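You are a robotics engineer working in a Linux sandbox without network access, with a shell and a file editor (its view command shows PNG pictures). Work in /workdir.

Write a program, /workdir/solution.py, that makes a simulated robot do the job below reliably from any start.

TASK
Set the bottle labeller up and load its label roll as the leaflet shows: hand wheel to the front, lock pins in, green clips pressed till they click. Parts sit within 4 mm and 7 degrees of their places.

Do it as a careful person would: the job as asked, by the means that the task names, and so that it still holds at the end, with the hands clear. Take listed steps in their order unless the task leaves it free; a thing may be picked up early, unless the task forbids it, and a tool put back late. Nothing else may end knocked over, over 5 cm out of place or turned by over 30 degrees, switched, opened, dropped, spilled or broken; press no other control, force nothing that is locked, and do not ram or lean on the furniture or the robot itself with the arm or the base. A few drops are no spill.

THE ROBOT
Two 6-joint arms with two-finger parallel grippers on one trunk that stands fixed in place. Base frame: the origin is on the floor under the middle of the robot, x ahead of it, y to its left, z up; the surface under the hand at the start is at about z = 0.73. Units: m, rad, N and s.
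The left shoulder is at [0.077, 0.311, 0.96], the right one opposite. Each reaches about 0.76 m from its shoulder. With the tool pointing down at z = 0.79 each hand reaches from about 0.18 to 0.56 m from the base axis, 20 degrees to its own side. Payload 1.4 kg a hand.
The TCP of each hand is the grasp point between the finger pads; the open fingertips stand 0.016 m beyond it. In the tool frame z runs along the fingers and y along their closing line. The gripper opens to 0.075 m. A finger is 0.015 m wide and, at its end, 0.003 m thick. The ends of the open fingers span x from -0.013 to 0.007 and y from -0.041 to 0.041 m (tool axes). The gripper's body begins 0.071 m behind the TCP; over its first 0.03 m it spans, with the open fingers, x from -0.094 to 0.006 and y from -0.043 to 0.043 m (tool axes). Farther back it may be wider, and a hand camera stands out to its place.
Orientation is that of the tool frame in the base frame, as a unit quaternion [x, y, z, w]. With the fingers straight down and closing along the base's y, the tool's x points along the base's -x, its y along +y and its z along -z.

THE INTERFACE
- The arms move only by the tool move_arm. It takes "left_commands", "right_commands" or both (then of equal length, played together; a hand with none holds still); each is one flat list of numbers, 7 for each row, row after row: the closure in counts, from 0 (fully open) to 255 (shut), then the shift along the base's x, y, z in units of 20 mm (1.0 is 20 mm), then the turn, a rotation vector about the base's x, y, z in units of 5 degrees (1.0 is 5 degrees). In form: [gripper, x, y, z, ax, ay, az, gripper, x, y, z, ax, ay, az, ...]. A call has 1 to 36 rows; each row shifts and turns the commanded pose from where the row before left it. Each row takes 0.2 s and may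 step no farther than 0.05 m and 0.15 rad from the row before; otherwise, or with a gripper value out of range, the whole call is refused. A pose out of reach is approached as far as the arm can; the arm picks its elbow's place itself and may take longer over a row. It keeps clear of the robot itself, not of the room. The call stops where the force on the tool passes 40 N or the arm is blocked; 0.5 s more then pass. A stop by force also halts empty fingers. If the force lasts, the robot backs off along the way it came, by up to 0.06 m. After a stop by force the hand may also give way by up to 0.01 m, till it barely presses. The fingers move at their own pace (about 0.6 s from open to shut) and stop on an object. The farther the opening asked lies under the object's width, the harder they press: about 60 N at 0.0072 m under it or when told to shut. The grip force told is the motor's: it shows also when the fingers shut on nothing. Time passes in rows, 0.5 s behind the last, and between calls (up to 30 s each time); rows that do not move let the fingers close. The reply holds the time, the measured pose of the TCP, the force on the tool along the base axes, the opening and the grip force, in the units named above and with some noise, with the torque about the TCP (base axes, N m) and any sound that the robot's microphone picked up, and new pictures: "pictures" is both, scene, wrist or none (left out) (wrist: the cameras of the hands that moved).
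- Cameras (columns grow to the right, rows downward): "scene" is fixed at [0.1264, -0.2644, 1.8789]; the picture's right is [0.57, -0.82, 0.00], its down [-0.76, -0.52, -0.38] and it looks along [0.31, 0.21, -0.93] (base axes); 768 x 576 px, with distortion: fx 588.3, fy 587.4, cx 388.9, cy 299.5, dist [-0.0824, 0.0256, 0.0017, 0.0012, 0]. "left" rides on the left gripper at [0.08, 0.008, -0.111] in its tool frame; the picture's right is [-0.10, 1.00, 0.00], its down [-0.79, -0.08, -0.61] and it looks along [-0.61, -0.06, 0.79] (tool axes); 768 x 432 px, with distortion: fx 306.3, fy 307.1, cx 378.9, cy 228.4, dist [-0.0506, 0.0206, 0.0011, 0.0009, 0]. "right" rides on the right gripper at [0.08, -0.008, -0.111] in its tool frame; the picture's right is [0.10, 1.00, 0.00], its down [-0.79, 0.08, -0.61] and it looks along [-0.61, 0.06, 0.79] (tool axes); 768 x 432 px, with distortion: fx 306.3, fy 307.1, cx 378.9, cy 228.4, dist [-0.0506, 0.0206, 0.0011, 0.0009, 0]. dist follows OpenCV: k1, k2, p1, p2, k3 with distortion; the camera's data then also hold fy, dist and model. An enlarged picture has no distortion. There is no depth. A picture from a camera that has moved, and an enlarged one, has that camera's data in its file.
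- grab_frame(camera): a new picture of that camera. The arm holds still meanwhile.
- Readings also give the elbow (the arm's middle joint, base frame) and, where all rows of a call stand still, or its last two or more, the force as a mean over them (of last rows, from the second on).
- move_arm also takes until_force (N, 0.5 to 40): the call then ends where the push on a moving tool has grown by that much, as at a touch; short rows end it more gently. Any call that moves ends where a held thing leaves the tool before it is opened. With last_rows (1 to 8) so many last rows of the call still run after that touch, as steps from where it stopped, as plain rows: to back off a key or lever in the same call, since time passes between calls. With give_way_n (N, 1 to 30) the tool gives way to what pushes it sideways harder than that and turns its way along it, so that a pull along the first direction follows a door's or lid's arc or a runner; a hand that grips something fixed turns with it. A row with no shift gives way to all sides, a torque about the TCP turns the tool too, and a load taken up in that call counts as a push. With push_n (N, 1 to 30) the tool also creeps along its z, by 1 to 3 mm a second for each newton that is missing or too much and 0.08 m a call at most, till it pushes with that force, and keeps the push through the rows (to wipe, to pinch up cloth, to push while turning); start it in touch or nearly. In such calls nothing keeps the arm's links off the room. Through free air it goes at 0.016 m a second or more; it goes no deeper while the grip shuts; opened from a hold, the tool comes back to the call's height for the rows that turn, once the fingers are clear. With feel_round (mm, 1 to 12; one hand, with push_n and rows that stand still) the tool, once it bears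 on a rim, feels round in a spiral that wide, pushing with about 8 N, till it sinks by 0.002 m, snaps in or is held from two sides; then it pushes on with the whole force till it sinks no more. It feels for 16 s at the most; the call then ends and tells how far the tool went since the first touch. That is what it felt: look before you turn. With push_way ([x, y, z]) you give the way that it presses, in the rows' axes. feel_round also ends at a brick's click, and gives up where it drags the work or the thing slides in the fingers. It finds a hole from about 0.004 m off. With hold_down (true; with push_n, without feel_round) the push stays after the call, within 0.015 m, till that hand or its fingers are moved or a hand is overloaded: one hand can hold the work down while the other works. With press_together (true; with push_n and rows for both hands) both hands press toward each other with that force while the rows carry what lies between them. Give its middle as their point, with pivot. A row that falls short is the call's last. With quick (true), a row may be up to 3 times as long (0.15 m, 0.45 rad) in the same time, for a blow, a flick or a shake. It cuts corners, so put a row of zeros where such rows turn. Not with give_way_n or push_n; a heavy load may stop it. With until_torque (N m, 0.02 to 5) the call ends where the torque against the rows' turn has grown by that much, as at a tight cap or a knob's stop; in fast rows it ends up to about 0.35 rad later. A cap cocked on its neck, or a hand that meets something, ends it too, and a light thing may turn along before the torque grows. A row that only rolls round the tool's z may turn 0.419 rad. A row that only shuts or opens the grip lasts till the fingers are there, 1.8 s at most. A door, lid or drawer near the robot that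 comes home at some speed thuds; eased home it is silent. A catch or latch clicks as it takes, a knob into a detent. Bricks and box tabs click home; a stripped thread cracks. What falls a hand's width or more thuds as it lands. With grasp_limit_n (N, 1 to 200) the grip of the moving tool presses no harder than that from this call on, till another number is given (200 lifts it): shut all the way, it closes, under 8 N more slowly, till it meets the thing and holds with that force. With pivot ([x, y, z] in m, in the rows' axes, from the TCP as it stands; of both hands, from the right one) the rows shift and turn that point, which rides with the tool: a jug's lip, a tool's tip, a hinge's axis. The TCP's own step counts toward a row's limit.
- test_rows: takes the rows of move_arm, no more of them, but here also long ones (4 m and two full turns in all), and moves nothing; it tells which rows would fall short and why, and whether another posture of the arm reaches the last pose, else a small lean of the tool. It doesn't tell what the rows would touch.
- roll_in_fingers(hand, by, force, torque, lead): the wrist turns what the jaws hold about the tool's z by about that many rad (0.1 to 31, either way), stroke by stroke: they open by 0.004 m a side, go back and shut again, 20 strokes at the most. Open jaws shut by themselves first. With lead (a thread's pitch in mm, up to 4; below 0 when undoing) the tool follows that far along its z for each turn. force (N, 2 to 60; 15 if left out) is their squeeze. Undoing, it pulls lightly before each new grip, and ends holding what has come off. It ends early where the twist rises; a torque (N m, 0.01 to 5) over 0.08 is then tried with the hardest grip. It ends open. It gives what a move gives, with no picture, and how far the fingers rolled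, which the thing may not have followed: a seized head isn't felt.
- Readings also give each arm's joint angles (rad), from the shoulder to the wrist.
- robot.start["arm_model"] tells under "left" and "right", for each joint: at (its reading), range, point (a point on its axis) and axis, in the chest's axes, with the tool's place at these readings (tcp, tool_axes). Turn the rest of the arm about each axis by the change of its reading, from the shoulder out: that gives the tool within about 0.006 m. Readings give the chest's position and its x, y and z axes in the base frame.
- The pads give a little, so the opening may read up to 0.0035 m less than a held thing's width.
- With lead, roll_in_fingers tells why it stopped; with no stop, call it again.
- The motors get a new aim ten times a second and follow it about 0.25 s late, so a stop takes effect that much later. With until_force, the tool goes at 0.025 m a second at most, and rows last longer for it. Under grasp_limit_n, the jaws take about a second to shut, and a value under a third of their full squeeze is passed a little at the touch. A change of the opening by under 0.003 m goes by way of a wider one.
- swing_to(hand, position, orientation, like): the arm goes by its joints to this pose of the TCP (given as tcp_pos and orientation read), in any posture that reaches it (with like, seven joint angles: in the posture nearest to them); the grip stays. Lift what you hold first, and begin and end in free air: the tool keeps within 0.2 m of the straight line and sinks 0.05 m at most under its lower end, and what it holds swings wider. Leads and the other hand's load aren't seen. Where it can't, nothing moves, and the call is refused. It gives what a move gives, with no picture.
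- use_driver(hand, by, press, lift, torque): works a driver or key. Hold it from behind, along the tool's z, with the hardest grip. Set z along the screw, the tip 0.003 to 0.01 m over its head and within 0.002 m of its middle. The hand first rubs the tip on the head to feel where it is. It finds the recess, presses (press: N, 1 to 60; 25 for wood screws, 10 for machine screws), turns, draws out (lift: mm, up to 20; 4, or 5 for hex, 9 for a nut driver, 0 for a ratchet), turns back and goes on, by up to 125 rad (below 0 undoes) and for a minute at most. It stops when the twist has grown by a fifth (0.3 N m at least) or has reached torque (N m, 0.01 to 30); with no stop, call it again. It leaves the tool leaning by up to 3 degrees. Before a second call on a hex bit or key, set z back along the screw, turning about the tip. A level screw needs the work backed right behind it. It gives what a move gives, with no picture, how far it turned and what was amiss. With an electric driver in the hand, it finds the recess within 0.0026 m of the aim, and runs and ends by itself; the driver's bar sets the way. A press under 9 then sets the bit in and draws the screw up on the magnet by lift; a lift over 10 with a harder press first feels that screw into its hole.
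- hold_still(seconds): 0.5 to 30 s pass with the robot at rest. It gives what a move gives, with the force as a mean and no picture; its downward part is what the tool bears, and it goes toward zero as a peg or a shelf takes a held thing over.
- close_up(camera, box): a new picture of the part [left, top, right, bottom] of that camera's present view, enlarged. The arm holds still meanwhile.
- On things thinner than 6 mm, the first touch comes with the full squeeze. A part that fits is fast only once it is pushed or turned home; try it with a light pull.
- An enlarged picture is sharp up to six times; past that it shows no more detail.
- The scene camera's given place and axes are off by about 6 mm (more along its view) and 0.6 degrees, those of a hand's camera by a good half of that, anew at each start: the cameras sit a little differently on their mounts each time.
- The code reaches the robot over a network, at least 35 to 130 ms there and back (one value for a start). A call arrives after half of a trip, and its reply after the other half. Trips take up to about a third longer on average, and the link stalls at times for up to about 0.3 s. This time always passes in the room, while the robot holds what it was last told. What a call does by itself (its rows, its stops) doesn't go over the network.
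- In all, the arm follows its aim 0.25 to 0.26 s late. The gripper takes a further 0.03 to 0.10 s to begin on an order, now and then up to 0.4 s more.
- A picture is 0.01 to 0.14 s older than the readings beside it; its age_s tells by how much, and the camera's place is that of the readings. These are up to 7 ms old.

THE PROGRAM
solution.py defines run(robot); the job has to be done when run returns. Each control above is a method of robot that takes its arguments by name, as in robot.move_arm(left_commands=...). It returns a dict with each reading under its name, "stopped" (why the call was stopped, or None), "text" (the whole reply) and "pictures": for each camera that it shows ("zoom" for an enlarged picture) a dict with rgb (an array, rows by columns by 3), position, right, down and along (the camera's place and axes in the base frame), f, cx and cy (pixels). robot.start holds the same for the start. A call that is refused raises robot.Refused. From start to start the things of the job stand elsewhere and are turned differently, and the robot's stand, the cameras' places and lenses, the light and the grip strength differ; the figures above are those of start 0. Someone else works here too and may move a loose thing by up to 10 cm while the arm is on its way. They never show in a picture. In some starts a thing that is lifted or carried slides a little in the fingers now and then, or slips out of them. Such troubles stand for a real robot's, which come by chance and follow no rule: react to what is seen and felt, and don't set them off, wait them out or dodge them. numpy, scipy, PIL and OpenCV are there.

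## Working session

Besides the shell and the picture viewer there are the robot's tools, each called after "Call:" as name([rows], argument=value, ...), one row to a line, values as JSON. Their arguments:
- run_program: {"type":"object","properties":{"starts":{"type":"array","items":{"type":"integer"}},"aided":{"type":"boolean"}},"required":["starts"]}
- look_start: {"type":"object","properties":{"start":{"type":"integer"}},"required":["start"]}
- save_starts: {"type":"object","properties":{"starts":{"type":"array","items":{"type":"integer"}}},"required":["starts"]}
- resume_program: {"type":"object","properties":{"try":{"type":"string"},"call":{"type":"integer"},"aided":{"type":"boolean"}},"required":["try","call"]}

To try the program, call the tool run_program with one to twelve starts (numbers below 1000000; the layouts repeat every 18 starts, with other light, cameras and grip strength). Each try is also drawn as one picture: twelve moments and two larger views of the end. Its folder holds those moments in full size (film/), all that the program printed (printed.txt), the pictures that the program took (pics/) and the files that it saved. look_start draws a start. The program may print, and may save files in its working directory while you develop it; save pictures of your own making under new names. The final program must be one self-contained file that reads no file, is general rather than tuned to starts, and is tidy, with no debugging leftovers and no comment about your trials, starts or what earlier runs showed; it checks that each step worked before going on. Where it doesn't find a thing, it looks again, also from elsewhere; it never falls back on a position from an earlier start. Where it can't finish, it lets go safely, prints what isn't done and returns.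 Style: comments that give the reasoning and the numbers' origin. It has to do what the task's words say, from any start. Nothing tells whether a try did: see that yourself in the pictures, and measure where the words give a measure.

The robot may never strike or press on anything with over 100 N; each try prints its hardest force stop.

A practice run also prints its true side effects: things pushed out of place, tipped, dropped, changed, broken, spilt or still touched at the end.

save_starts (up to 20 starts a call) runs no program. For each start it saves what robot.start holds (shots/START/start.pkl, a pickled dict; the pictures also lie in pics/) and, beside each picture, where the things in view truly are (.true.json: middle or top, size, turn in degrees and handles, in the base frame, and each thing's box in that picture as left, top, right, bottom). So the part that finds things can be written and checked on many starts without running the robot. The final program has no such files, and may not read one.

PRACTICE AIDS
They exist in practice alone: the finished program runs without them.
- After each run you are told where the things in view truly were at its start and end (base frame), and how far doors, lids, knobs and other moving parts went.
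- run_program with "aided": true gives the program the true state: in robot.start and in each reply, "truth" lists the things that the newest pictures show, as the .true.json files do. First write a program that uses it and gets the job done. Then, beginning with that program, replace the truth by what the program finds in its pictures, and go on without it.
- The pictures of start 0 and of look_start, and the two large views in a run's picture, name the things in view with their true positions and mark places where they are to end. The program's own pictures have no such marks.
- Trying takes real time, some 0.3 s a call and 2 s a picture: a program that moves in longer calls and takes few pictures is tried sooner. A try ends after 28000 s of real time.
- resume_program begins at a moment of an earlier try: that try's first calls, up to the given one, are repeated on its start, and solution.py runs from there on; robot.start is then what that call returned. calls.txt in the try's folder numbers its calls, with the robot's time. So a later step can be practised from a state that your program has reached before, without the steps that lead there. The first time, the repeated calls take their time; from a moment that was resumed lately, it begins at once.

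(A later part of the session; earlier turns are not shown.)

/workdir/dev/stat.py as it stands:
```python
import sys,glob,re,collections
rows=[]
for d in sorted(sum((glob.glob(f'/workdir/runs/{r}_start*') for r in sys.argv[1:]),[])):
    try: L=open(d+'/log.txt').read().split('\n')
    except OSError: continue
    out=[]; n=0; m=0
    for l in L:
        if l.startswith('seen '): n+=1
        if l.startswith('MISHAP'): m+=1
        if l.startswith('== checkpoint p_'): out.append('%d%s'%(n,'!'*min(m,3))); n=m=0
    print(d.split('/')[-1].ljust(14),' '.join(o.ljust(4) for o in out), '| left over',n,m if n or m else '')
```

Call:
run_program(starts=[158,160,161,162,163,164,165,166,167,168,169,170], aided=true)

```text
start 158: the program ran to its end; ended at 929 s after 734 calls; force stops 0; side effects: none; picture: runs/041_start158/film.png
truly, at the start (base frame, m): yellow guide disc middle [0.352, 0.443, 0.772], turned -88.0 degrees; yellow guide disc middle [0.432, 0.445, 0.772], turned -88.0 degrees; label roll middle [0.428, 0.364, 0.766], turned -28.0 degrees; blue take-up spool middle [0.309, 0.193, 0.75], turned 71.0 degrees; red lock pin middle [0.541, 0.474, 0.77], turned -88.0 degrees; red lock pin middle [0.543, 0.419, 0.77], turned -88.0 degrees; side plate middle [0.498, -0.281, 0.765], turned -90.0 degrees; side plate middle [0.556, -0.282, 0.765], turned -90.0 degrees; orange drive roller middle [0.378, -0.37, 0.751], turned -18.0 degrees; black roller middle [0.378, -0.238, 0.76], turned -90.0 degrees; white peel plate middle [0.378, -0.174, 0.756], turned -90.0 degrees; green axle clip middle [0.498, -0.178, 0.745], turned -90.0 degrees; green axle clip middle [0.556, -0.179, 0.745], turned -90.0 degrees; roller board middle [0.438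, -0.246, 0.74], turned -90.0 degrees; reel board middle [0.459, 0.396, 0.748], turned -88.0 degrees; pink cleaning cloth middle [0.38, 0.673, 0.755]
truly, at the end (base frame, m): yellow guide disc middle [0.446, 0.193, 0.814], turned -90.0 degrees; yellow guide disc middle [0.494, 0.193, 0.814], turned -90.0 degrees; label roll middle [0.47, 0.193, 0.814], turned -90.0 degrees; blue take-up spool middle [0.47, 0.11, 0.814], turned 90.0 degrees; red lock pin middle [0.435, 0.193, 0.831], turned -53.0 degrees; red lock pin middle [0.434, 0.11, 0.831], turned -58.0 degrees; side plate middle [0.526, -0.02, 0.767], turned -90.0 degrees; side plate middle [0.414, -0.02, 0.767], turned -90.0 degrees; orange drive roller middle [0.463, -0.048, 0.781], turned -90.0 degrees; black roller middle [0.47, -0.008, 0.781], turned -91.0 degrees; white peel plate middle [0.469, 0.025, 0.781], turned -91.0 degrees; green axle clip middle [0.526, -0.028, 0.797], turned -90.0 degrees; green axle clip middle [0.414, -0.028, 0.797], turned -90.0 degrees; reel board middle [0.458, 0.396, 0.748], turned -88.0 degrees; roller board middle [0.438, -0.246, 0.74], turned -90.0 degrees; pink cleaning cloth middle [0.38, 0.673, 0.755]

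start 160: the program ran to its end; ended at 1165 s after 875 calls; force stops 0; side effects: none; picture: runs/041_start160/film.png
truly, at the start (base frame, m): yellow guide disc middle [0.4, 0.32, 0.772], turned -90.0 degrees; yellow guide disc middle [0.48, 0.32, 0.772], turned -90.0 degrees; label roll middle [0.42, 0.215, 0.766], turned -90.0 degrees; blue take-up spool middle [0.504, 0.202, 0.758], turned -150.0 degrees; red lock pin middle [0.59, 0.345, 0.77], turned -90.0 degrees; red lock pin middle [0.59, 0.29, 0.77], turned -90.0 degrees; side plate middle [0.55, -0.38, 0.765], turned -90.0 degrees; side plate middle [0.608, -0.38, 0.765], turned -90.0 degrees; orange drive roller middle [0.423, -0.459, 0.75], turned -103.0 degrees; black roller middle [0.32, -0.29, 0.744], turned 3.0 degrees; white peel plate middle [0.43, -0.273, 0.756], turned -90.0 degrees; green axle clip middle [0.545, -0.258, 0.745], turned -113.0 degrees; green axle clip middle [0.608, -0.277, 0.745], turned -90.0 degrees; pink cleaning cloth middle [0.43, 0.573, 0.755]; roller board middle [0.49, -0.345, 0.74], turned -90.0 degrees; washing tray middle [0.52, 0.57, 0.742], turned -90.0 degrees
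truly, at the end (base frame, m): yellow guide disc middle [0.544, 0.093, 0.814], turned -90.0 degrees; yellow guide disc middle [0.496, 0.093, 0.814], turned -90.0 degrees; label roll middle [0.52, 0.093, 0.814], turned -90.0 degrees; blue take-up spool middle [0.52, 0.01, 0.814], turned -90.0 degrees; red lock pin middle [0.484, 0.093, 0.831], turned -77.0 degrees; red lock pin middle [0.484, 0.01, 0.831], turned -67.0 degrees; side plate middle [0.576, -0.12, 0.767], turned -90.0 degrees; side plate middle [0.464, -0.12, 0.767], turned -90.0 degrees; orange drive roller middle [0.513, -0.148, 0.781], turned -90.0 degrees; black roller middle [0.521, -0.108, 0.781], turned -90.0 degrees; white peel plate middle [0.519, -0.075, 0.781], turned -90.0 degrees; green axle clip middle [0.576, -0.128, 0.797], turned -90.0 degrees; green axle clip middle [0.464, -0.128, 0.797], turned -90.0 degrees; pink cleaning cloth middle [0.43, 0.573, 0.755]; roller board middle [0.49, -0.345, 0.74], turned -90.0 degrees; reel board middle [0.505, 0.27, 0.748], turned -90.0 degrees

start 161: the program ran to its end; ended at 959 s after 766 calls; force stops 0; side effects: none; picture: runs/041_start161/film.png
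truly, at the start (base frame, m): yellow guide disc middle [0.384, 0.225, 0.772], turned -92.0 degrees; yellow guide disc middle [0.464, 0.222, 0.772], turned -92.0 degrees; label roll middle [0.434, 0.119, 0.766], turned 97.0 degrees; blue take-up spool middle [0.558, 0.323, 0.75], turned 82.0 degrees; red lock pin middle [0.575, 0.243, 0.77], turned -92.0 degrees; red lock pin middle [0.573, 0.188, 0.77], turned -92.0 degrees; side plate middle [0.572, -0.482, 0.765], turned -86.0 degrees; side plate middle [0.63, -0.478, 0.765], turned -86.0 degrees; orange drive roller middle [0.411, -0.596, 0.751], turned -44.0 degrees; black roller middle [0.45, -0.447, 0.76], turned -86.0 degrees; white peel plate middle [0.445, -0.384, 0.756], turned -86.0 degrees; green axle clip middle [0.584, -0.374, 0.745], turned -107.0 degrees; green axle clip middle [0.623, -0.375, 0.745], turned -86.0 degrees; pink cleaning cloth middle [0.43, 0.473, 0.755]; washing tray middle [0.52, 0.47, 0.742], turned -90.0 degrees; roller board middle [0.51, -0.451, 0.74], turned -86.0 degrees
truly, at the end (base frame, m): yellow guide disc middle [0.544, -0.007, 0.814], turned -90.0 degrees; yellow guide disc middle [0.496, -0.007, 0.814], turned -90.0 degrees; label roll middle [0.52, -0.007, 0.814], turned 90.0 degrees; blue take-up spool middle [0.519, -0.09, 0.814], turned 90.0 degrees; red lock pin middle [0.483, -0.089, 0.831], turned -154.0 degrees; red lock pin middle [0.484, -0.007, 0.831], turned -113.0 degrees; side plate middle [0.576, -0.22, 0.767], turned -90.0 degrees; side plate middle [0.464, -0.22, 0.767], turned -90.0 degrees; orange drive roller middle [0.513, -0.248, 0.781], turned -90.0 degrees; black roller middle [0.52, -0.208, 0.781], turned -90.0 degrees; white peel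 plate middle [0.52, -0.175, 0.781], turned -90.0 degrees; green axle clip middle [0.576, -0.228, 0.797], turned -90.0 degrees; green axle clip middle [0.464, -0.228, 0.797], turned -90.0 degrees; roller board middle [0.51, -0.451, 0.74], turned -86.0 degrees; washing tray middle [0.52, 0.47, 0.742], turned -90.0 degrees; reel board middle [0.487, 0.171, 0.748], turned -92.0 degrees
right lock pin: the lock pin did not stay in its place

start 162: the program ran to its end; ended at 1001 s after 773 calls; force stops 0; side effects: none; picture: runs/041_start162/film.png
truly, at the start (base frame, m): yellow guide disc middle [0.345, 0.457, 0.772], turned -91.0 degrees; yellow guide disc middle [0.425, 0.456, 0.772], turned -91.0 degrees; label roll middle [0.364, 0.352, 0.766], turned -91.0 degrees; blue take-up spool middle [0.586, 0.304, 0.755], turned 19.0 degrees; red lock pin middle [0.536, 0.479, 0.77], turned -91.0 degrees; red lock pin middle [0.535, 0.424, 0.77], turned -91.0 degrees; side plate middle [0.5, -0.28, 0.765], turned -90.0 degrees; side plate middle [0.558, -0.28, 0.765], turned -90.0 degrees; orange drive roller middle [0.391, -0.275, 0.755], turned -85.0 degrees; black roller middle [0.392, -0.386, 0.744], turned 110.0 degrees; white peel plate middle [0.38, -0.173, 0.756], turned -90.0 degrees; green axle clip middle [0.5, -0.177, 0.745], turned -90.0 degrees; green axle clip middle [0.558, -0.177, 0.745], turned -90.0 degrees; roller board middle [0.44, -0.245, 0.74], turned -90.0 degrees; reel board middle [0.449, 0.405, 0.748], turned -91.0 degrees; pink cleaning cloth middle [0.38, 0.673, 0.755]
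truly, at the end (base frame, m): yellow guide disc middle [0.494, 0.193, 0.814], turned -90.0 degrees; yellow guide disc middle [0.446, 0.193, 0.814], turned -91.0 degrees; label roll middle [0.47, 0.193, 0.814], turned -90.0 degrees; blue take-up spool middle [0.47, 0.11, 0.814], turned 90.0 degrees; red lock pin middle [0.434, 0.11, 0.831], turned -78.0 degrees; red lock pin middle [0.434, 0.193, 0.831], turned -47.0 degrees; side plate middle [0.526, -0.02, 0.767], turned -90.0 degrees; side plate middle [0.414, -0.02, 0.767], turned -90.0 degrees; orange drive roller middle [0.463, -0.048, 0.781], turned -91.0 degrees; black roller middle [0.47, -0.008, 0.781], turned 90.0 degrees; white peel plate middle [0.47, 0.025, 0.781], turned -90.0 degrees; green axle clip middle [0.526, -0.028, 0.797], turned -90.0 degrees; green axle clip middle [0.414, -0.028, 0.797], turned -90.0 degrees; reel board middle [0.449, 0.405, 0.748], turned -91.0 degrees; roller board middle [0.44, -0.245, 0.74], turned -90.0 degrees; pink cleaning cloth middle [0.38, 0.673, 0.755]

start 163: the program ran to its end; ended at 958 s after 426 calls; force stops 0; side effects: none; picture: runs/041_start163/film.png
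truly, at the start (base frame, m): yellow guide disc middle [0.389, 0.324, 0.772], turned -87.0 degrees; yellow guide disc middle [0.469, 0.327, 0.772], turned -87.0 degrees; label roll middle [0.488, 0.235, 0.767], turned -153.0 degrees; blue take-up spool middle [0.34, 0.108, 0.75], turned 167.0 degrees; red lock pin middle [0.578, 0.357, 0.77], turned -87.0 degrees; red lock pin middle [0.58, 0.302, 0.77], turned -87.0 degrees; side plate middle [0.55, -0.38, 0.765], turned -90.0 degrees; side plate middle [0.608, -0.38, 0.765], turned -90.0 degrees; orange drive roller middle [0.48, -0.449, 0.752], turned 155.0 degrees; black roller middle [0.351, -0.05, 0.744], turned 19.0 degrees; white peel plate middle [0.43, -0.273, 0.756], turned -90.0 degrees; green axle clip middle [0.55, -0.277, 0.745], turned -90.0 degrees; green axle clip middle [0.614, -0.247, 0.745], turned 59.0 degrees; reel board middle [0.496, 0.278, 0.748], turned -87.0 degrees; labeller base middle [0.52, -0.025, 0.782], turned -90.0 degrees; roller board middle [0.49, -0.345, 0.74], turned -90.0 degrees
truly, at the end (base frame, m): yellow guide disc middle [0.389, 0.324, 0.772], turned -87.0 degrees; yellow guide disc middle [0.469, 0.327, 0.772], turned -87.0 degrees; label roll middle [0.488, 0.235, 0.767], turned -153.0 degrees; blue take-up spool middle [0.34, 0.108, 0.75], turned 167.0 degrees; red lock pin middle [0.578, 0.357, 0.77], turned -87.0 degrees; red lock pin middle [0.58, 0.302, 0.77], turned -87.0 degrees; side plate middle [0.577, -0.12, 0.768], turned -90.0 degrees; side plate middle [0.464, -0.12, 0.767], turned -90.0 degrees; orange drive roller middle [0.513, -0.148, 0.781], turned -90.0 degrees; black roller middle [0.521, -0.108, 0.781], turned -90.0 degrees; white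 peel plate middle [0.521, -0.075, 0.781], turned -90.0 degrees; green axle clip middle [0.577, -0.128, 0.797], turned -90.0 degrees; green axle clip middle [0.614, -0.247, 0.745], turned 59.0 degrees; pink cleaning cloth middle [0.43, 0.573, 0.755]; roller board middle [0.49, -0.345, 0.74], turned -90.0 degrees; reel board middle [0.496, 0.278, 0.748], turned -87.0 degrees
front clip: the green clip lies so that no hand can take it
front clip: the green clip lies so that no hand can take it
front clip: the green clip lies so that no hand can take it
front clip: the green clip lies so that no hand can take it
front clip: the green clip lies so that no hand can take it
front clip: the green clip lies so that no hand can take it
front clip: the green clip lies so that no hand can take it
front clip: the green clip lies so that no hand can take it
front clip: the green clip lies so that no hand can take it
front clip: the green clip lies so that no hand can take it
Not done: front clip, inner disc, label roll, spool, outer disc, left lock pin, right lock pin.

start 164: the program ran to its end; ended at 1068 s after 826 calls; force stops 0; side effects: none; picture: runs/041_start164/film.png
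truly, at the start (base frame, m): yellow guide disc middle [0.387, 0.361, 0.772], turned -93.0 degrees; yellow guide disc middle [0.467, 0.357, 0.772], turned -93.0 degrees; label roll middle [0.424, 0.304, 0.766], turned -86.0 degrees; blue take-up spool middle [0.377, 0.05, 0.75], turned -58.0 degrees; red lock pin middle [0.578, 0.376, 0.77], turned -93.0 degrees; red lock pin middle [0.575, 0.321, 0.77], turned -93.0 degrees; side plate middle [0.539, -0.378, 0.765], turned -88.0 degrees; side plate middle [0.597, -0.376, 0.765], turned -88.0 degrees; orange drive roller middle [0.654, -0.415, 0.747], turned -2.0 degrees; black roller middle [0.452, -0.444, 0.752], turned 103.0 degrees; white peel plate middle [0.414, -0.276, 0.756], turned -88.0 degrees; green axle clip middle [0.534, -0.275, 0.745], turned -88.0 degrees; green axle clip middle [0.592, -0.273, 0.745], turned -88.0 degrees; pink cleaning cloth middle [0.43, 0.573, 0.755]; reel board middle [0.489, 0.305, 0.748], turned -93.0 degrees; washing tray middle [0.52, 0.57, 0.742], turned -90.0 degrees
truly, at the end (base frame, m): yellow guide disc middle [0.544, 0.093, 0.814], turned -90.0 degrees; yellow guide disc middle [0.496, 0.093, 0.814], turned -90.0 degrees; label roll middle [0.52, 0.093, 0.814], turned -90.0 degrees; blue take-up spool middle [0.52, 0.01, 0.814], turned -90.0 degrees; red lock pin middle [0.484, 0.009, 0.831], turned -138.0 degrees; red lock pin middle [0.484, 0.093, 0.831], turned -134.0 degrees; side plate middle [0.576, -0.12, 0.767], turned -90.0 degrees; side plate middle [0.464, -0.12, 0.767], turned -90.0 degrees; orange drive roller middle [0.513, -0.148, 0.781], turned -90.0 degrees; black roller middle [0.52, -0.108, 0.781], turned 90.0 degrees; white peel plate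 middle [0.519, -0.075, 0.781], turned -91.0 degrees; green axle clip middle [0.576, -0.128, 0.797], turned -90.0 degrees; green axle clip middle [0.464, -0.128, 0.797], turned -91.0 degrees; pink cleaning cloth middle [0.43, 0.573, 0.755]; roller board middle [0.477, -0.346, 0.74], turned -88.0 degrees; reel board middle [0.489, 0.305, 0.748], turned -93.0 degrees
black roller: the black roller slipped out of the fingers

start 165: the program ran to its end; ended at 1001 s after 782 calls; force stops 0; side effects: none; picture: runs/041_start165/film.png
truly, at the start (base frame, m): yellow guide disc middle [0.428, 0.287, 0.772], turned -94.0 degrees; yellow guide disc middle [0.508, 0.281, 0.772], turned -94.0 degrees; label roll middle [0.467, 0.175, 0.766], turned 66.0 degrees; blue take-up spool middle [0.37, -0.001, 0.75], turned -44.0 degrees; red lock pin middle [0.619, 0.297, 0.77], turned -94.0 degrees; red lock pin middle [0.615, 0.242, 0.77], turned -94.0 degrees; side plate middle [0.55, -0.48, 0.765], turned -90.0 degrees; side plate middle [0.608, -0.48, 0.765], turned -90.0 degrees; orange drive roller middle [0.394, -0.592, 0.747], turned -54.0 degrees; black roller middle [0.318, -0.442, 0.744], turned 0.0 degrees; white peel plate middle [0.43, -0.373, 0.756], turned -90.0 degrees; green axle clip middle [0.539, -0.345, 0.745], turned 77.0 degrees; green axle clip middle [0.615, -0.351, 0.745], turned 135.0 degrees; pink cleaning cloth middle [0.43, 0.473, 0.755]; washing tray middle [0.52, 0.47, 0.742], turned -90.0 degrees; reel board middle [0.529, 0.229, 0.748], turned -94.0 degrees
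truly, at the end (base frame, m): yellow guide disc middle [0.544, -0.007, 0.814], turned -90.0 degrees; yellow guide disc middle [0.495, -0.007, 0.814], turned -89.0 degrees; label roll middle [0.52, -0.007, 0.814], turned 90.0 degrees; blue take-up spool middle [0.519, -0.09, 0.814], turned -90.0 degrees; red lock pin middle [0.484, -0.09, 0.831], turned -104.0 degrees; red lock pin middle [0.484, -0.007, 0.831], turned -103.0 degrees; side plate middle [0.576, -0.22, 0.767], turned -90.0 degrees; side plate middle [0.464, -0.22, 0.767], turned -90.0 degrees; orange drive roller middle [0.513, -0.248, 0.781], turned -90.0 degrees; black roller middle [0.52, -0.208, 0.781], turned 90.0 degrees; white peel plate middle [0.52, -0.175, 0.781], turned -90.0 degrees; green axle clip middle [0.576, -0.228, 0.797], turned 90.0 degrees; green axle clip middle [0.464, -0.228, 0.797], turned 90.0 degrees; pink cleaning cloth middle [0.43, 0.473, 0.755]; roller board middle [0.489, -0.445, 0.74], turned -90.0 degrees; washing tray middle [0.52, 0.47, 0.742], turned -90.0 degrees

start 166: the program ran to its end; ended at 952 s after 764 calls; force stops 0; side effects: none; picture: runs/041_start166/film.png
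truly, at the start (base frame, m): yellow guide disc middle [0.427, 0.367, 0.772], turned -88.0 degrees; yellow guide disc middle [0.507, 0.37, 0.772], turned -88.0 degrees; label roll middle [0.495, 0.259, 0.766], turned -50.0 degrees; blue take-up spool middle [0.331, 0.05, 0.75], turned -60.0 degrees; red lock pin middle [0.616, 0.4, 0.77], turned -88.0 degrees; red lock pin middle [0.618, 0.345, 0.77], turned -88.0 degrees; side plate middle [0.55, -0.38, 0.765], turned -90.0 degrees; side plate middle [0.608, -0.38, 0.765], turned -90.0 degrees; orange drive roller middle [0.459, -0.457, 0.752], turned -55.0 degrees; black roller middle [0.372, -0.34, 0.757], turned 90.0 degrees; white peel plate middle [0.43, -0.273, 0.756], turned -90.0 degrees; green axle clip middle [0.55, -0.277, 0.745], turned -90.0 degrees; green axle clip middle [0.608, -0.277, 0.745], turned -90.0 degrees; labeller base middle [0.52, -0.025, 0.782], turned -90.0 degrees; roller board middle [0.49, -0.345, 0.74], turned -90.0 degrees; reel board middle [0.534, 0.321, 0.748], turned -88.0 degrees
truly, at the end (base frame, m): yellow guide disc middle [0.544, 0.093, 0.814], turned -90.0 degrees; yellow guide disc middle [0.496, 0.093, 0.814], turned -90.0 degrees; label roll middle [0.52, 0.093, 0.814], turned -90.0 degrees; blue take-up spool middle [0.52, 0.01, 0.814], turned -90.0 degrees; red lock pin middle [0.484, 0.093, 0.831], turned -90.0 degrees; red lock pin middle [0.484, 0.01, 0.831], turned -89.0 degrees; side plate middle [0.576, -0.12, 0.767], turned -90.0 degrees; side plate middle [0.464, -0.12, 0.767], turned -90.0 degrees; orange drive roller middle [0.512, -0.148, 0.781], turned -90.0 degrees; black roller middle [0.519, -0.108, 0.781], turned 90.0 degrees; white peel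 plate middle [0.52, -0.075, 0.781], turned -90.0 degrees; green axle clip middle [0.576, -0.128, 0.797], turned -90.0 degrees; green axle clip middle [0.464, -0.128, 0.797], turned -91.0 degrees; pink cleaning cloth middle [0.43, 0.573, 0.755]; roller board middle [0.49, -0.345, 0.74], turned -90.0 degrees; reel board middle [0.534, 0.321, 0.748], turned -88.0 degrees

start 167: the program ran to its end; ended at 955 s after 728 calls; force stops 0; side effects: none; picture: runs/041_start167/film.png
truly, at the start (base frame, m): yellow guide disc middle [0.401, 0.285, 0.772], turned -95.0 degrees; yellow guide disc middle [0.481, 0.278, 0.772], turned -95.0 degrees; label roll middle [0.413, 0.178, 0.766], turned -95.0 degrees; blue take-up spool middle [0.613, 0.184, 0.758], turned 150.0 degrees; red lock pin middle [0.592, 0.294, 0.77], turned -95.0 degrees; red lock pin middle [0.588, 0.24, 0.77], turned -95.0 degrees; side plate middle [0.55, -0.48, 0.765], turned -90.0 degrees; side plate middle [0.608, -0.48, 0.765], turned -90.0 degrees; orange drive roller middle [0.382, -0.59, 0.75], turned -169.0 degrees; black roller middle [0.386, -0.229, 0.744], turned 18.0 degrees; white peel plate middle [0.43, -0.373, 0.756], turned -90.0 degrees; green axle clip middle [0.554, -0.354, 0.745], turned -107.0 degrees; green axle clip middle [0.608, -0.377, 0.745], turned -90.0 degrees; pink cleaning cloth middle [0.43, 0.473, 0.755]; washing tray middle [0.52, 0.47, 0.742], turned -90.0 degrees; reel board middle [0.502, 0.226, 0.748], turned -95.0 degrees
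truly, at the end (base frame, m): yellow guide disc middle [0.544, -0.007, 0.814], turned -90.0 degrees; yellow guide disc middle [0.496, -0.007, 0.814], turned -90.0 degrees; label roll middle [0.52, -0.007, 0.814], turned -90.0 degrees; blue take-up spool middle [0.52, -0.09, 0.814], turned 90.0 degrees; red lock pin middle [0.484, -0.09, 0.831], turned -162.0 degrees; red lock pin middle [0.484, -0.006, 0.831], turned -113.0 degrees; side plate middle [0.576, -0.22, 0.767], turned -90.0 degrees; side plate middle [0.464, -0.22, 0.767], turned -90.0 degrees; orange drive roller middle [0.513, -0.248, 0.781], turned -90.0 degrees; black roller middle [0.52, -0.209, 0.781], turned 90.0 degrees; white peel plate middle [0.519, -0.176, 0.781], turned -90.0 degrees; green axle clip middle [0.576, -0.228, 0.797], turned -90.0 degrees; green axle clip middle [0.464, -0.228, 0.797], turned -90.0 degrees; pink cleaning cloth middle [0.43, 0.473, 0.755]; roller board middle [0.489, -0.445, 0.74], turned -90.0 degrees; washing tray middle [0.52, 0.47, 0.742], turned -90.0 degrees
front clip: the green clip is not where it was

start 168: the program ran to its end; ended at 960 s after 774 calls; force stops 0; side effects: none; picture: runs/041_start168/film.png
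truly, at the start (base frame, m): yellow guide disc middle [0.335, 0.445, 0.772], turned -90.0 degrees; yellow guide disc middle [0.415, 0.445, 0.772], turned -90.0 degrees; label roll middle [0.396, 0.377, 0.766], turned -177.0 degrees; blue take-up spool middle [0.644, 0.354, 0.75], turned -44.0 degrees; red lock pin middle [0.525, 0.47, 0.77], turned -90.0 degrees; red lock pin middle [0.525, 0.415, 0.77], turned -90.0 degrees; side plate middle [0.502, -0.279, 0.765], turned -87.0 degrees; side plate middle [0.56, -0.277, 0.765], turned -87.0 degrees; orange drive roller middle [0.45, -0.384, 0.751], turned 140.0 degrees; black roller middle [0.38, -0.242, 0.76], turned -87.0 degrees; white peel plate middle [0.377, -0.178, 0.756], turned -87.0 degrees; green axle clip middle [0.497, -0.177, 0.745], turned -87.0 degrees; green axle clip middle [0.555, -0.174, 0.745], turned -87.0 degrees; labeller base middle [0.47, 0.075, 0.782], turned -90.0 degrees; roller board middle [0.44, -0.247, 0.74], turned -87.0 degrees; reel board middle [0.44, 0.395, 0.748], turned -90.0 degrees
truly, at the end (base frame, m): yellow guide disc middle [0.446, 0.193, 0.814], turned -90.0 degrees; yellow guide disc middle [0.494, 0.193, 0.814], turned -90.0 degrees; label roll middle [0.47, 0.193, 0.814], turned 90.0 degrees; blue take-up spool middle [0.47, 0.11, 0.814], turned -90.0 degrees; red lock pin middle [0.434, 0.111, 0.831], turned -151.0 degrees; red lock pin middle [0.434, 0.193, 0.831], turned -153.0 degrees; side plate middle [0.526, -0.02, 0.767], turned -90.0 degrees; side plate middle [0.414, -0.019, 0.767], turned -90.0 degrees; orange drive roller middle [0.463, -0.048, 0.781], turned 89.0 degrees; black roller middle [0.47, -0.008, 0.781], turned -91.0 degrees; white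 peel plate middle [0.47, 0.025, 0.781], turned -90.0 degrees; green axle clip middle [0.526, -0.028, 0.797], turned -90.0 degrees; green axle clip middle [0.414, -0.027, 0.797], turned -90.0 degrees; reel board middle [0.44, 0.395, 0.748], turned -90.0 degrees; roller board middle [0.441, -0.247, 0.74], turned -87.0 degrees; pink cleaning cloth middle [0.38, 0.673, 0.755]

start 169: the program ran to its end; ended at 942 s after 704 calls; force stops 0; side effects: none; picture: runs/041_start169/film.png
truly, at the start (base frame, m): yellow guide disc middle [0.382, 0.361, 0.772], turned -94.0 degrees; yellow guide disc middle [0.462, 0.356, 0.772], turned -94.0 degrees; label roll middle [0.395, 0.255, 0.766], turned -94.0 degrees; blue take-up spool middle [0.515, 0.329, 0.758], turned -166.0 degrees; red lock pin middle [0.573, 0.374, 0.77], turned -94.0 degrees; red lock pin middle [0.57, 0.319, 0.77], turned -94.0 degrees; side plate middle [0.55, -0.38, 0.765], turned -90.0 degrees; side plate middle [0.608, -0.38, 0.765], turned -90.0 degrees; orange drive roller middle [0.41, -0.479, 0.751], turned -25.0 degrees; black roller middle [0.344, -0.177, 0.744], turned -33.0 degrees; white peel plate middle [0.43, -0.273, 0.756], turned -90.0 degrees; green axle clip middle [0.55, -0.277, 0.745], turned -90.0 degrees; green axle clip middle [0.608, -0.277, 0.745], turned -90.0 degrees; labeller base middle [0.52, -0.025, 0.782], turned -90.0 degrees; reel board middle [0.484, 0.305, 0.748], turned -94.0 degrees; roller board middle [0.49, -0.345, 0.74], turned -90.0 degrees
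truly, at the end (base frame, m): yellow guide disc middle [0.544, 0.093, 0.814], turned -90.0 degrees; yellow guide disc middle [0.495, 0.093, 0.814], turned -89.0 degrees; label roll middle [0.52, 0.093, 0.814], turned -90.0 degrees; blue take-up spool middle [0.52, 0.01, 0.814], turned -90.0 degrees; red lock pin middle [0.484, 0.01, 0.831], turned -66.0 degrees; red lock pin middle [0.485, 0.093, 0.831], turned -78.0 degrees; side plate middle [0.576, -0.12, 0.767], turned -90.0 degrees; side plate middle [0.464, -0.12, 0.767], turned -90.0 degrees; orange drive roller middle [0.513, -0.148, 0.781], turned -90.0 degrees; black roller middle [0.52, -0.108, 0.781], turned -90.0 degrees; white peel plate middle [0.52, -0.075, 0.781], turned -90.0 degrees; green axle clip middle [0.575, -0.128, 0.798], turned -90.0 degrees; green axle clip middle [0.464, -0.128, 0.797], turned -90.0 degrees; pink cleaning cloth middle [0.43, 0.573, 0.755]; roller board middle [0.49, -0.345, 0.74], turned -90.0 degrees; reel board middle [0.483, 0.305, 0.748], turned -94.0 degrees

start 170: the program ran to its end; ended at 910 s after 710 calls; force stops 0; side effects: none; picture: runs/041_start170/film.png
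truly, at the start (base frame, m): yellow guide disc middle [0.389, 0.404, 0.772], turned -90.0 degrees; yellow guide disc middle [0.469, 0.404, 0.772], turned -90.0 degrees; label roll middle [0.447, 0.305, 0.766], turned -97.0 degrees; blue take-up spool middle [0.339, 0.305, 0.754], turned 73.0 degrees; red lock pin middle [0.579, 0.43, 0.77], turned -90.0 degrees; red lock pin middle [0.58, 0.375, 0.77], turned -90.0 degrees; side plate middle [0.55, -0.33, 0.765], turned -90.0 degrees; side plate middle [0.608, -0.33, 0.765], turned -90.0 degrees; orange drive roller middle [0.428, -0.357, 0.76], turned -90.0 degrees; black roller middle [0.47, -0.445, 0.744], turned 66.0 degrees; white peel plate middle [0.43, -0.223, 0.756], turned -90.0 degrees; green axle clip middle [0.55, -0.227, 0.745], turned -90.0 degrees; green axle clip middle [0.608, -0.227, 0.745], turned -90.0 degrees; labeller base middle [0.52, 0.025, 0.782], turned -90.0 degrees; roller board middle [0.49, -0.295, 0.74], turned -90.0 degrees; reel board middle [0.495, 0.355, 0.748], turned -90.0 degrees
truly, at the end (base frame, m): yellow guide disc middle [0.544, 0.143, 0.814], turned -90.0 degrees; yellow guide disc middle [0.495, 0.143, 0.814], turned -90.0 degrees; label roll middle [0.52, 0.143, 0.814], turned -90.0 degrees; blue take-up spool middle [0.52, 0.06, 0.814], turned 90.0 degrees; red lock pin middle [0.484, 0.143, 0.831], turned -77.0 degrees; red lock pin middle [0.484, 0.061, 0.831], turned -66.0 degrees; side plate middle [0.576, -0.07, 0.767], turned -90.0 degrees; side plate middle [0.464, -0.07, 0.767], turned -90.0 degrees; orange drive roller middle [0.513, -0.099, 0.781], turned -90.0 degrees; black roller middle [0.52, -0.059, 0.781], turned 90.0 degrees; white peel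 plate middle [0.52, -0.025, 0.781], turned -90.0 degrees; green axle clip middle [0.576, -0.078, 0.797], turned -90.0 degrees; green axle clip middle [0.464, -0.078, 0.797], turned -91.0 degrees; reel board middle [0.494, 0.354, 0.748], turned -90.0 degrees; roller board middle [0.491, -0.295, 0.74], turned -90.0 degrees; pink cleaning cloth middle [0.43, 0.623, 0.755]
```

```bash
cd /workdir && python3 dev/stat.py 041; grep -n "clip" runs/041_start163/log.txt | head -60; ls runs/041_start163/*.pkl
```

```text
041_start158   1    1    1    1    1    1    1    1    1    1    1    1    1    | left over 0 
041_start160   1    1    1    1    1    1    3    1    1    1    1    1    1    | left over 0 
041_start161   1    1    1    1    1    1    1    1    1    1    1    1    1!   | left over 0 
041_start162   1    1    1    1    1    1    1    1    1    1    1    1    1    | left over 0 
041_start163   1    1    1    1    1    1    | left over 0 10
041_start164   1    1    1!   1    1    1    1    1    1    1    1    1    1    | left over 0 
041_start165   1    1    1    1    1    1    1    1    1    1    1    1    1    | left over 0 
041_start166   1    1    1    1    1    1    1    1    1    1    1    1    1    | left over 0 
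041_start167   1    1    1    1    1    1    1!   1    1    1    1    1    1    | left over 0 
041_start168   1    1    1    1    1    1    1    1    1    1    1    1    1    | left over 0 
041_start169   1    1    1    1    1    0    1    1    1    1    1    1    1    | left over 0 
041_start170   1    1    1    1    1    0    1    1    1    1    1    1    1    | left over 0 
31:sight green clip 0.87 seen 0.47 tint 1.00 0.12 [ 629.1 -243.6  741.5] [-1.1 -1.5 -0.7 -2.1  2.9  2.6]
32:FOUND green clip [ 629.1 -243.6  741.5] TRUE
40:sight green clip 0.91 seen 0.79 tint 1.00 0.06 [ 559.1 -275.2  745.4] [ 1.8  1.5 -0.7  2.   2.9 -0.5]
41:FOUND green clip [ 559.1 -275.2  745.4] TRUE
43:make way rear side plate green clip inf
44:make way rear side plate green clip 10.44
55:sight green clip 0.86 seen 0.75 tint 0.98 0.00 [ 559.9 -274.7  743.5] [ 0.6  0.6 -1.8  0.1  0.4  0.7]
104:make way front side plate green clip 6.93
159:make way black roller green clip inf
160:make way black roller green clip 6.74
215:make way orange roller green clip inf
216:make way orange roller green clip 6.77
335:route rear clip 1.70 right rear clip
340:sight green clip 0.95 seen 0.77 tint 1.00 0.07 [ 559.6 -274.5  744.3] [ 0.6  0.5 -0.6  0.1 -1.8 -0.2]
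343:sight green clip 0.72 seen 0.84 tint 0.96 0.07 [ 626.1 -247.1  742.1] [-3.8 -3.7  0.6  0.8 -0.2  1.5]
348:sight green clip 0.96 seen 0.77 tint 1.00 0.06 [ 559.3 -274.7  745. ] [ 0.5 -0.1 -0.  -0.1  0.7  0.4]
356:== checkpoint t_rear_clip call 312 t 479.90 cpu 138 07:17:57
390:sight green clip 0.95 seen 0.75 tint 0.76 0.06 [ 584.8 -126.5  797.4] [ 2.5 -0.5  0.9  0.4 -0.9  0.3]
392:FINAL rear clip [ 2.5 -0.5  0.9  0.4 -0.9  0.3]
400:sight green clip 0.98 seen 0.57 tint 0.80 0.04 [ 585.1 -126.3  796.2] [ 0.3  0.3 -1.2 -0.1  0.6  0.2]
403:== checkpoint p_rear_clip call 362 t 537.50 cpu 144 07:19:22
404:route front clip inf None front clip
405:MISHAP front clip the green clip lies so that no hand can take it
406:== checkpoint m_front_clip call 362 t 537.50 cpu 188 07:20:21
413:sight green clip 0.86 seen 0.83 tint 0.97 0.07 [ 626.1 -243.8  744.1] [ 1.4  0.9 -0.8  1.6  2.1  4.3]
414:FOUND green clip [ 624.9 -244.   745. ] TRUE
415:route front clip inf None front clip
416:MISHAP front clip the green clip lies so that no hand can take it
417:== checkpoint m_front_clip call 377 t 601.50 cpu 242 07:22:22
421:sight green clip 0.86 seen 0.59 tint 0.97 0.13 [ 632.4 -242.   741.3] [ 0.1 -0.9 -0.8 -0.2  4.   1.9]
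422:FOUND green clip [ 628.4 -241.3  743.8] TRUE
423:route front clip inf None front clip
424:MISHAP front clip the green clip lies so that no hand can take it
425:== checkpoint m_front_clip call 383 t 640.60 cpu 293 07:23:57
429:sight green clip 0.85 seen 0.50 tint 0.97 0.14 [ 634.6 -243.   740.2] [-0.3 -1.  -0.5 -3.   2.6  2.8]
430:FOUND green clip [ 629.8 -242.1  743.2] TRUE
431:route front clip inf None front clip
432:MISHAP front clip the green clip lies so that no hand can take it
433:== checkpoint m_front_clip call 389 t 681.00 cpu 340 07:25:31
437:sight green clip 0.81 seen 0.53 tint 0.97 0.09 [ 633.6 -241.6  741.1] [-0.2 -0.6 -0.6 -3.1  3.4  3.2]
438:FOUND green clip [ 628.1 -240.5  744.5] TRUE
439:route front clip inf None front clip
440:MISHAP front clip the green clip lies so that no hand can take it
441:== checkpoint m_front_clip call 395 t 721.20 cpu 387 07:27:02
445:sight green clip 0.84 seen 0.54 tint 0.97 0.11 [ 633.2 -242.4  741.3] [ 0.1 -1.  -0.4 -1.5  5.6  3.1]
446:FOUND green clip [ 629.8 -241.8  743.4] TRUE
447:route front clip inf None front clip
448:MISHAP front clip the green clip lies so that no hand can take it
449:== checkpoint m_front_clip call 401 t 761.60 cpu 434 07:28:32
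453:sight green clip 0.85 seen 0.54 tint 0.97 0.14 [ 634.2 -243.2  740.3] [-0.5 -0.4 -0.6 -2.8  1.8  2.6]
454:FOUND green clip [ 630.6 -242.5  742.5] TRUE
455:route front clip inf None front clip
456:MISHAP front clip the green clip lies so that no hand can take it
457:== checkpoint m_front_clip call 407 t 801.80 cpu 480 07:29:50
461:sight green clip 0.84 seen 0.54 tint 0.97 0.14 [ 633.  -242.7  741.2] [ 0.2 -0.5 -0.4 -2.7  4.1  3.4]
462:FOUND green clip [ 630.  -242.2  743.1] TRUE
463:route front clip inf None front clip
464:MISHAP front clip the green clip lies so that no hand can take it
465:== checkpoint m_front_clip call 413 t 842.10 cpu 522 07:30:55
469:sight green clip 0.85 seen 0.54 tint 0.97 0.10 [ 630.9 -241.7  742.7] [ 1.2  0.  -0.2  2.3  3.8  0.8]
runs/041_start163/cp_108.pkl
runs/041_start163/cp_136.pkl
runs/041_start163/cp_155.pkl
runs/041_start163/cp_180.pkl
runs/041_start163/cp_200.pkl
runs/041_start163/cp_249.pkl
runs/041_start163/cp_265.pkl
runs/041_start163/cp_296.pkl
runs/041_start163/cp_312.pkl
runs/041_start163/cp_362.pkl
runs/041_start163/cp_377.pkl
runs/041_start163/cp_383.pkl
runs/041_start163/cp_389.pkl
runs/041_start163/cp_395.pkl
runs/041_start163/cp_401.pkl
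runs/041_start163/cp_407.pkl
runs/041_start163/cp_413.pkl
runs/041_start163/cp_419.pkl
runs/041_start163/cp_425.pkl
runs/041_start163/cp_47.pkl
runs/041_start163/cp_70.pkl
runs/041_start163/cp_93.pkl
```

```bash
cd /workdir && cat src/70_plan.py
```

```text
# ---------------------------------------------------------------------------------------------
# Choosing a grip that suits both where a part lies and where it goes. Costs are scaled so that 1 is a
# slight drawback, such as 15 degrees of lean; what can't be done costs infinitely much.
# ---------------------------------------------------------------------------------------------

HOVER = 28 * MM         # above a grip, the fingertips are clear of what they are to take
LOOKOUT = 70 * MM       # from here a part and its surroundings are in view
DETOUR = 6              # the cost of laying a part down and taking it anew


class Seat:
    """Where a part goes, and how it gets there. A stage of the way is how far the part is short of its
    goal (mm), how far behind it (mm), and how far its front is tipped up (degrees)."""

    def __init__(self, name, kind, goal, way, clear, mouth, lean=28, stroke=None, sweep=0, slack=2, play=(0, 0),
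                 final=True):
        self.name, self.kind, self.goal, self.way = name, kind, goal, way
        self.downward = way[2] < -0.9           # else it goes onto a shaft
        self.clear = (clear, *mouth[1:])        # from here on, nothing can touch
        self.mouth = mouth                      # here the fit gets tight
        self.lean = lean                        # degrees that the hand had best lean forward
        self.stroke = stroke                    # at this depth it is drawn to so far behind its goal
        self.sweep = sweep                      # mm that it is slid back and forth if it doesn't go in
        self.slack = slack                      # mm that it may be short of its goal when let go
        self.play = np.array(play) * MM         # from where to where behind its goal it is in its place
        self.final = final                      # it is in the labeller

    def at(self, short, behind=0, tip=0):
        return shifted(self.goal @ pose(behind * MM * EX, rot(tip * DEG * EY)), -short * MM * self.way)

    def contains(self, T):
        """Is a part in this pose past the mouth?"""
        offset = (T - self.goal)[:3, 3]
        return -offset @ self.way < self.mouth[0] * MM and np.linalg.norm(np.cross(offset, self.way)) < 6 * MM

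    def threads(self, T):
        """Is it on the shaft, so that it can't be lifted?"""
        return not self.downward and self.contains(T)

    def holds(self, thing):
        """Is the part in its place? The task allows 4 mm and 7 degrees; the rest is for errors of sight."""
        offset = difference(thing.T, upright(self.kind, self.goal, thing.T))
        offset[:3] -= np.clip(offset[:3] @ self.goal[:3, 0], *self.play) * self.goal[:3, 0]
        return bool(np.linalg.norm(offset[:3]) < 3.5 * MM and np.linalg.norm(offset[3:]) < 6 * DEG)


def alikes(kind, T):
    """The poses in which a part looks the same as in this one."""
    turns = [np.eye(3)] if kind.axis is None else [rot(kind.axis * a * DEG) for a in range(0, 360, 12)]
    if kind.axis is not None and abs(T[2, :3] @ kind.axis) < 0.9:
        spoke = EZ if kind.axis is EX else EX
        up = unit(T[2, :3] - (T[2, :3] @ kind.axis) * kind.axis)
        turns = [rot(kind.axis * np.arctan2(np.cross(spoke, up) @ kind.axis, spoke @ up)) @ R for R in turns]
    if kind.reversible:
        turns += [R @ rot(EZ * np.pi) for R in turns]
    return np.array([T @ pose(rotation=R) for R in turns])


def cramp(bench, tools, gap, without):
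    """The cost of the lack of room at these poses of the fingers. The room that they need includes a margin,
    so a little less will do if there is no other way."""
    spare = bench.spare(tools, gap, without) / MM if len(tools) else np.zeros(0)
    return np.where(spare < -2.5, np.inf, 0.05 * np.maximum(3 - spare, 0) ** 2)


def strain(hand, tools, gap, away, without):
    """The cost of being at these poses of the fingers and of backing away from them; infinite if it can't be."""
    cost = np.zeros(len(tools))
    for share in (0, 1, 0.4, 0.12, 0.25) if np.any(away) else (0,):         # the ends rule out the most
        poses = tools.copy()
        poses[:, :3, 3] += share * away
        open_ = np.isfinite(cost)
        cost[open_] += cramp(hand.bench, poses[open_], gap, without)
        open_ = np.isfinite(cost)
        if open_.any():
            # The limits hold for the readings, which differ from the true poses by the drift.
            ideal, _ = hand.chain.inverse(poses[open_])
            error = hand.drift.at(np.median(ideal, axis=0))[0]
            read = poses[open_] @ inv(hand.fingers)
            read[:, :3, :3], read[:, :3, 3] = rot(-error[3:]) @ read[:, :3, :3], read[:, :3, 3] - error[:3]
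            q, room = hand.chain.inverse(read, ideal)
            elbow = np.minimum(q[:, 2], ideal[:, 2] + 0.15)
            cost[open_] += np.where(room < 0.1, np.inf, 8 * np.maximum(0.3 - room, 0)
                                    + 15 * np.maximum(Chain.EASY - elbow, 0) ** 2)
    return cost


@lru_cache(maxsize=None)
def grips(kind):
    """Poses of the fingers in a part's frame, and a cost for each."""
    rows = []
    for rank, hold in enumerate(kind.holds):
        for lean in range(0, 71, 5):
            R = rot(-EY * lean * DEG) @ DOWN
            rows.append((pose(hold - R @ PAD, R), 0.4 * rank))
    # A part that has fallen over is taken from any side, with the fingertips as deep as the floor allows.
    points = hand_points(round(kind.width / MM) + 1)[0]
    for face, facing, lean in product(kind.faces, (0, np.pi), range(0, 360, 5)):
        R = rot(EZ * facing) @ rot(-EY * lean * DEG) @ DOWN
        tip = face.mean(1) + np.clip(R[:, 2] / 0.35, -1, 1) * (np.ptp(face, axis=1) - TIP_WIDTH * np.abs(R[:, 0])) / 2
        T = pose(tip - R @ TIP, R)
        if kind.shape.distance(apply(T, points)).min() > 0:
            rows.append((T, 3))
    return [np.array(column) for column in zip(*rows)]


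def slant(tools):
    """The cost of taking something with the fingers in these poses. Best is a level closing line; a hand that
    leans more than 60 degrees comes too low with its camera."""
    slope, upward = tools[..., 2, 1], tools[..., 2, 2]
    return np.where((np.abs(slope) > 0.65) | (upward > -0.49), np.inf, (slope / 0.3) ** 2)


def taking(hand, thing, tools):
    """The cost of coming to a part with the fingers in these poses, and of closing them."""
    kind = thing.kind
    cost = strain(hand, tools, kind.width + 2 * kind.clearance, LOOKOUT * retreat(tools), [thing])
    cost[np.isfinite(cost)] += cramp(hand.bench, tools[np.isfinite(cost)], kind.width, [thing])
    for miss in hand.bench.misses:      # within 4 mm and 8 degrees of a grip that failed
        cost += 2 * (np.abs((tools - miss)[:, :3] / (0.14, 0.14, 0.14, 4 * MM)).max((1, 2)) < 1)
    return cost


def leaning(seat, holds):
    """The cost of the lean that the hand has at the seat with these grips."""
    tools = seat.goal @ holds
    lean = np.arctan2(-tools[:, 2, 0], -tools[:, 2, 2]) / DEG
    if seat.final:      # the labeller is within reach only for a hand that points away from the robot
        forward = (0 <= lean.round()) & (lean < 76) & (holds[:, 1, 1] > 0)
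        return np.where(forward, ((lean - seat.lean) / 15) ** 2, np.inf)
    return slant(tools) + ((lean - seat.lean) / 30) ** 2


def seating(hand, thing, seat, holds):
    """The cost of the way into the seat with these grips."""
    gap, back = thing.kind.width + 4 * MM, -(seat.clear[0] - seat.mouth[0] + 10) * MM * seat.way
    return (0.5 * strain(hand, seat.at(3) @ holds, gap, 0, [thing])
            + strain(hand, seat.at(*seat.mouth) @ holds, gap, back, [thing]))


def plan(hand, thing, seat, limit=np.inf):
    """The best grip for taking the thing and bringing it into the seat: its cost, the thing's pose as the
    hand is to take it, and the fingers' pose in that."""
    (holds, cost), poses = grips(thing.kind), alikes(thing.kind, thing.T)
    tools = poses[:, None] @ holds
    cost = cost + leaning(seat, holds) + slant(tools)
    priced, best = np.zeros(len(holds), bool), (np.inf, None, None)
    while cost.min() < min(best[0], limit):         # the most promising ones first
        pose_at, hold_at = np.unravel_index(np.argsort(cost, axis=None)[:16], cost.shape)
        new = np.unique(hold_at[~priced[hold_at]])
        if len(new):
            cost[:, new] += seating(hand, thing, seat, holds[new])
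            priced[new] = True
            continue
        total = cost[pose_at, hold_at] + taking(hand, thing, tools[pose_at, hold_at])
        cost[pose_at, hold_at], k = np.inf, total.argmin()
        if total[k] < best[0]:
            best = total[k], poses[pose_at[k]], holds[hold_at[k]]
    return best


def detours(hands, thing, seat, places):
    """For each place, the cost of bringing the thing there and on into the seat, directly or by one more place."""
    holds, extra = grips(thing.kind)
    tools = np.array([alikes(thing.kind, T)[:, None] @ holds for T in (thing.T, *(place.goal for place in places))])
    tried, suited = slant(tools) < 0.01, np.isfinite(leaning(seat, holds))
    tried[0] = np.isfinite(slant(tools[0]))
    onward, between = [], []
    for hand in hands:
        there, finish = np.full(tried.shape, np.inf), leaning(seat, holds)
        there[tried] = slant(tools[tried]) + taking(hand, thing, tools[tried])
        finish[suited] += seating(hand, thing, seat, holds[suited])
        taken = there.min(1) + extra                # by pose and grip
        onward.append((taken[1:] + finish).min(1))
        between.append((taken[:, None] + there[1:, 0]).min(2) + DETOUR)
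    onward, between = np.min(onward, axis=0), np.min(between, axis=0)
    return between[0] + np.minimum(onward, (between[1:] + onward).min(1))


def resting_place(kind, T):
    """A seat that is only a place to lay a part down. What can't be taken lying has to get into its holder."""
    return Seat('place for the ' + kind.name, kind, T, -EZ, kind.lift / MM + 12, (kind.lift / MM - 6, 0, 0), 15,
                slack=13 if kind.lays else 4, final=False)


def seats(base):
    """The leaflet's steps 2 to 9, in its order."""
    def seat(name, kind, place, way, *stages, **options):
        return Seat(name, kind, base @ pose(np.array(place) * MM), base[:3, :3] @ way, *stages, **options)

    def in_notch(notch, above):
        return 0, SOCKET_Y + notch[0], PLATE_TOP - notch[2] + above

    def on_shaft(name, kind, y, x, **options):
        depth = x + kind.shape.half[0] / MM - SHAFT_END
        return seat(name, kind, (x, y, SHAFT_Z), EX, depth + 10, (depth - 2, 0, 0), **options)

    # A mouth lies at the depth of its socket, notch or hole, and the clear stage above all that is near.
    # The peel plate has 1 mm of play between the side plates, and a clip has 0.5 mm on one. So they go in
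    # tipped and too far back, and are drawn forward until they drop. The side plates rock by 4 mm,
    # which a stroke has to outdo. The fingers meet the wall before the inner disc does: the roll pushes it on.
    # The peel plate's height is seen only roughly, and it is either home or 12 mm short. A pin that is half
    # way in drops the rest.
    left, right = SHAFTS
    sides = (('rear', SOCKET_X), ('front', -SOCKET_X))
    return [
        *(seat(side + ' side plate', PLATE, (x, SOCKET_Y, DECK + 27.5), -EZ, 22, (13.3, 0, 0), sweep=6)
          for side, x in sides),
        seat('black roller', BLACK_ROLLER, in_notch(BLACK_NOTCH, AXLE), -EZ, 36, (18.5, 0.3, -1.5), sweep=10),
        seat('orange roller', ORANGE_ROLLER, in_notch(ORANGE_NOTCH, AXLE), -EZ, 42, (18.5, 0.3, -1.5), sweep=10),
        seat('peel plate', PEEL, in_notch(PEEL_NOTCH, -PEEL_EAR), -EZ, 42, (27, 4, -5), 25, stroke=(6, -7), sweep=9,
             slack=5),
        *(seat(side + ' clip', CLIP, (x, SOCKET_Y + KEY_NOTCH[0], PLATE_TOP + 1.5), -EZ, 17,
               (6, 3 * np.sign(x), 6 * np.sign(x)), stroke=(6, -7 * np.sign(x)), sweep=7, slack=2.5, play=(-2, 2))
          for side, x in sides),
        on_shaft('inner disc', DISC, left, WALL - 4, lean=40, slack=12, play=(-12, 0)),
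        on_shaft('label roll', ROLL, left, WALL - 28),
        on_shaft('spool', SPOOL, right, WALL - 28),
        on_shaft('outer disc', DISC, left, WALL - 52),
        *(seat(side + ' lock pin', PIN, (PIN_X, y, SHAFT_Z + SHAFT_RADIUS + 4.3), -EZ, 35, (24.5, 0, 0), sweep=7,
               slack=12)
          for side, y in (('left', left), ('right', right)))]
```

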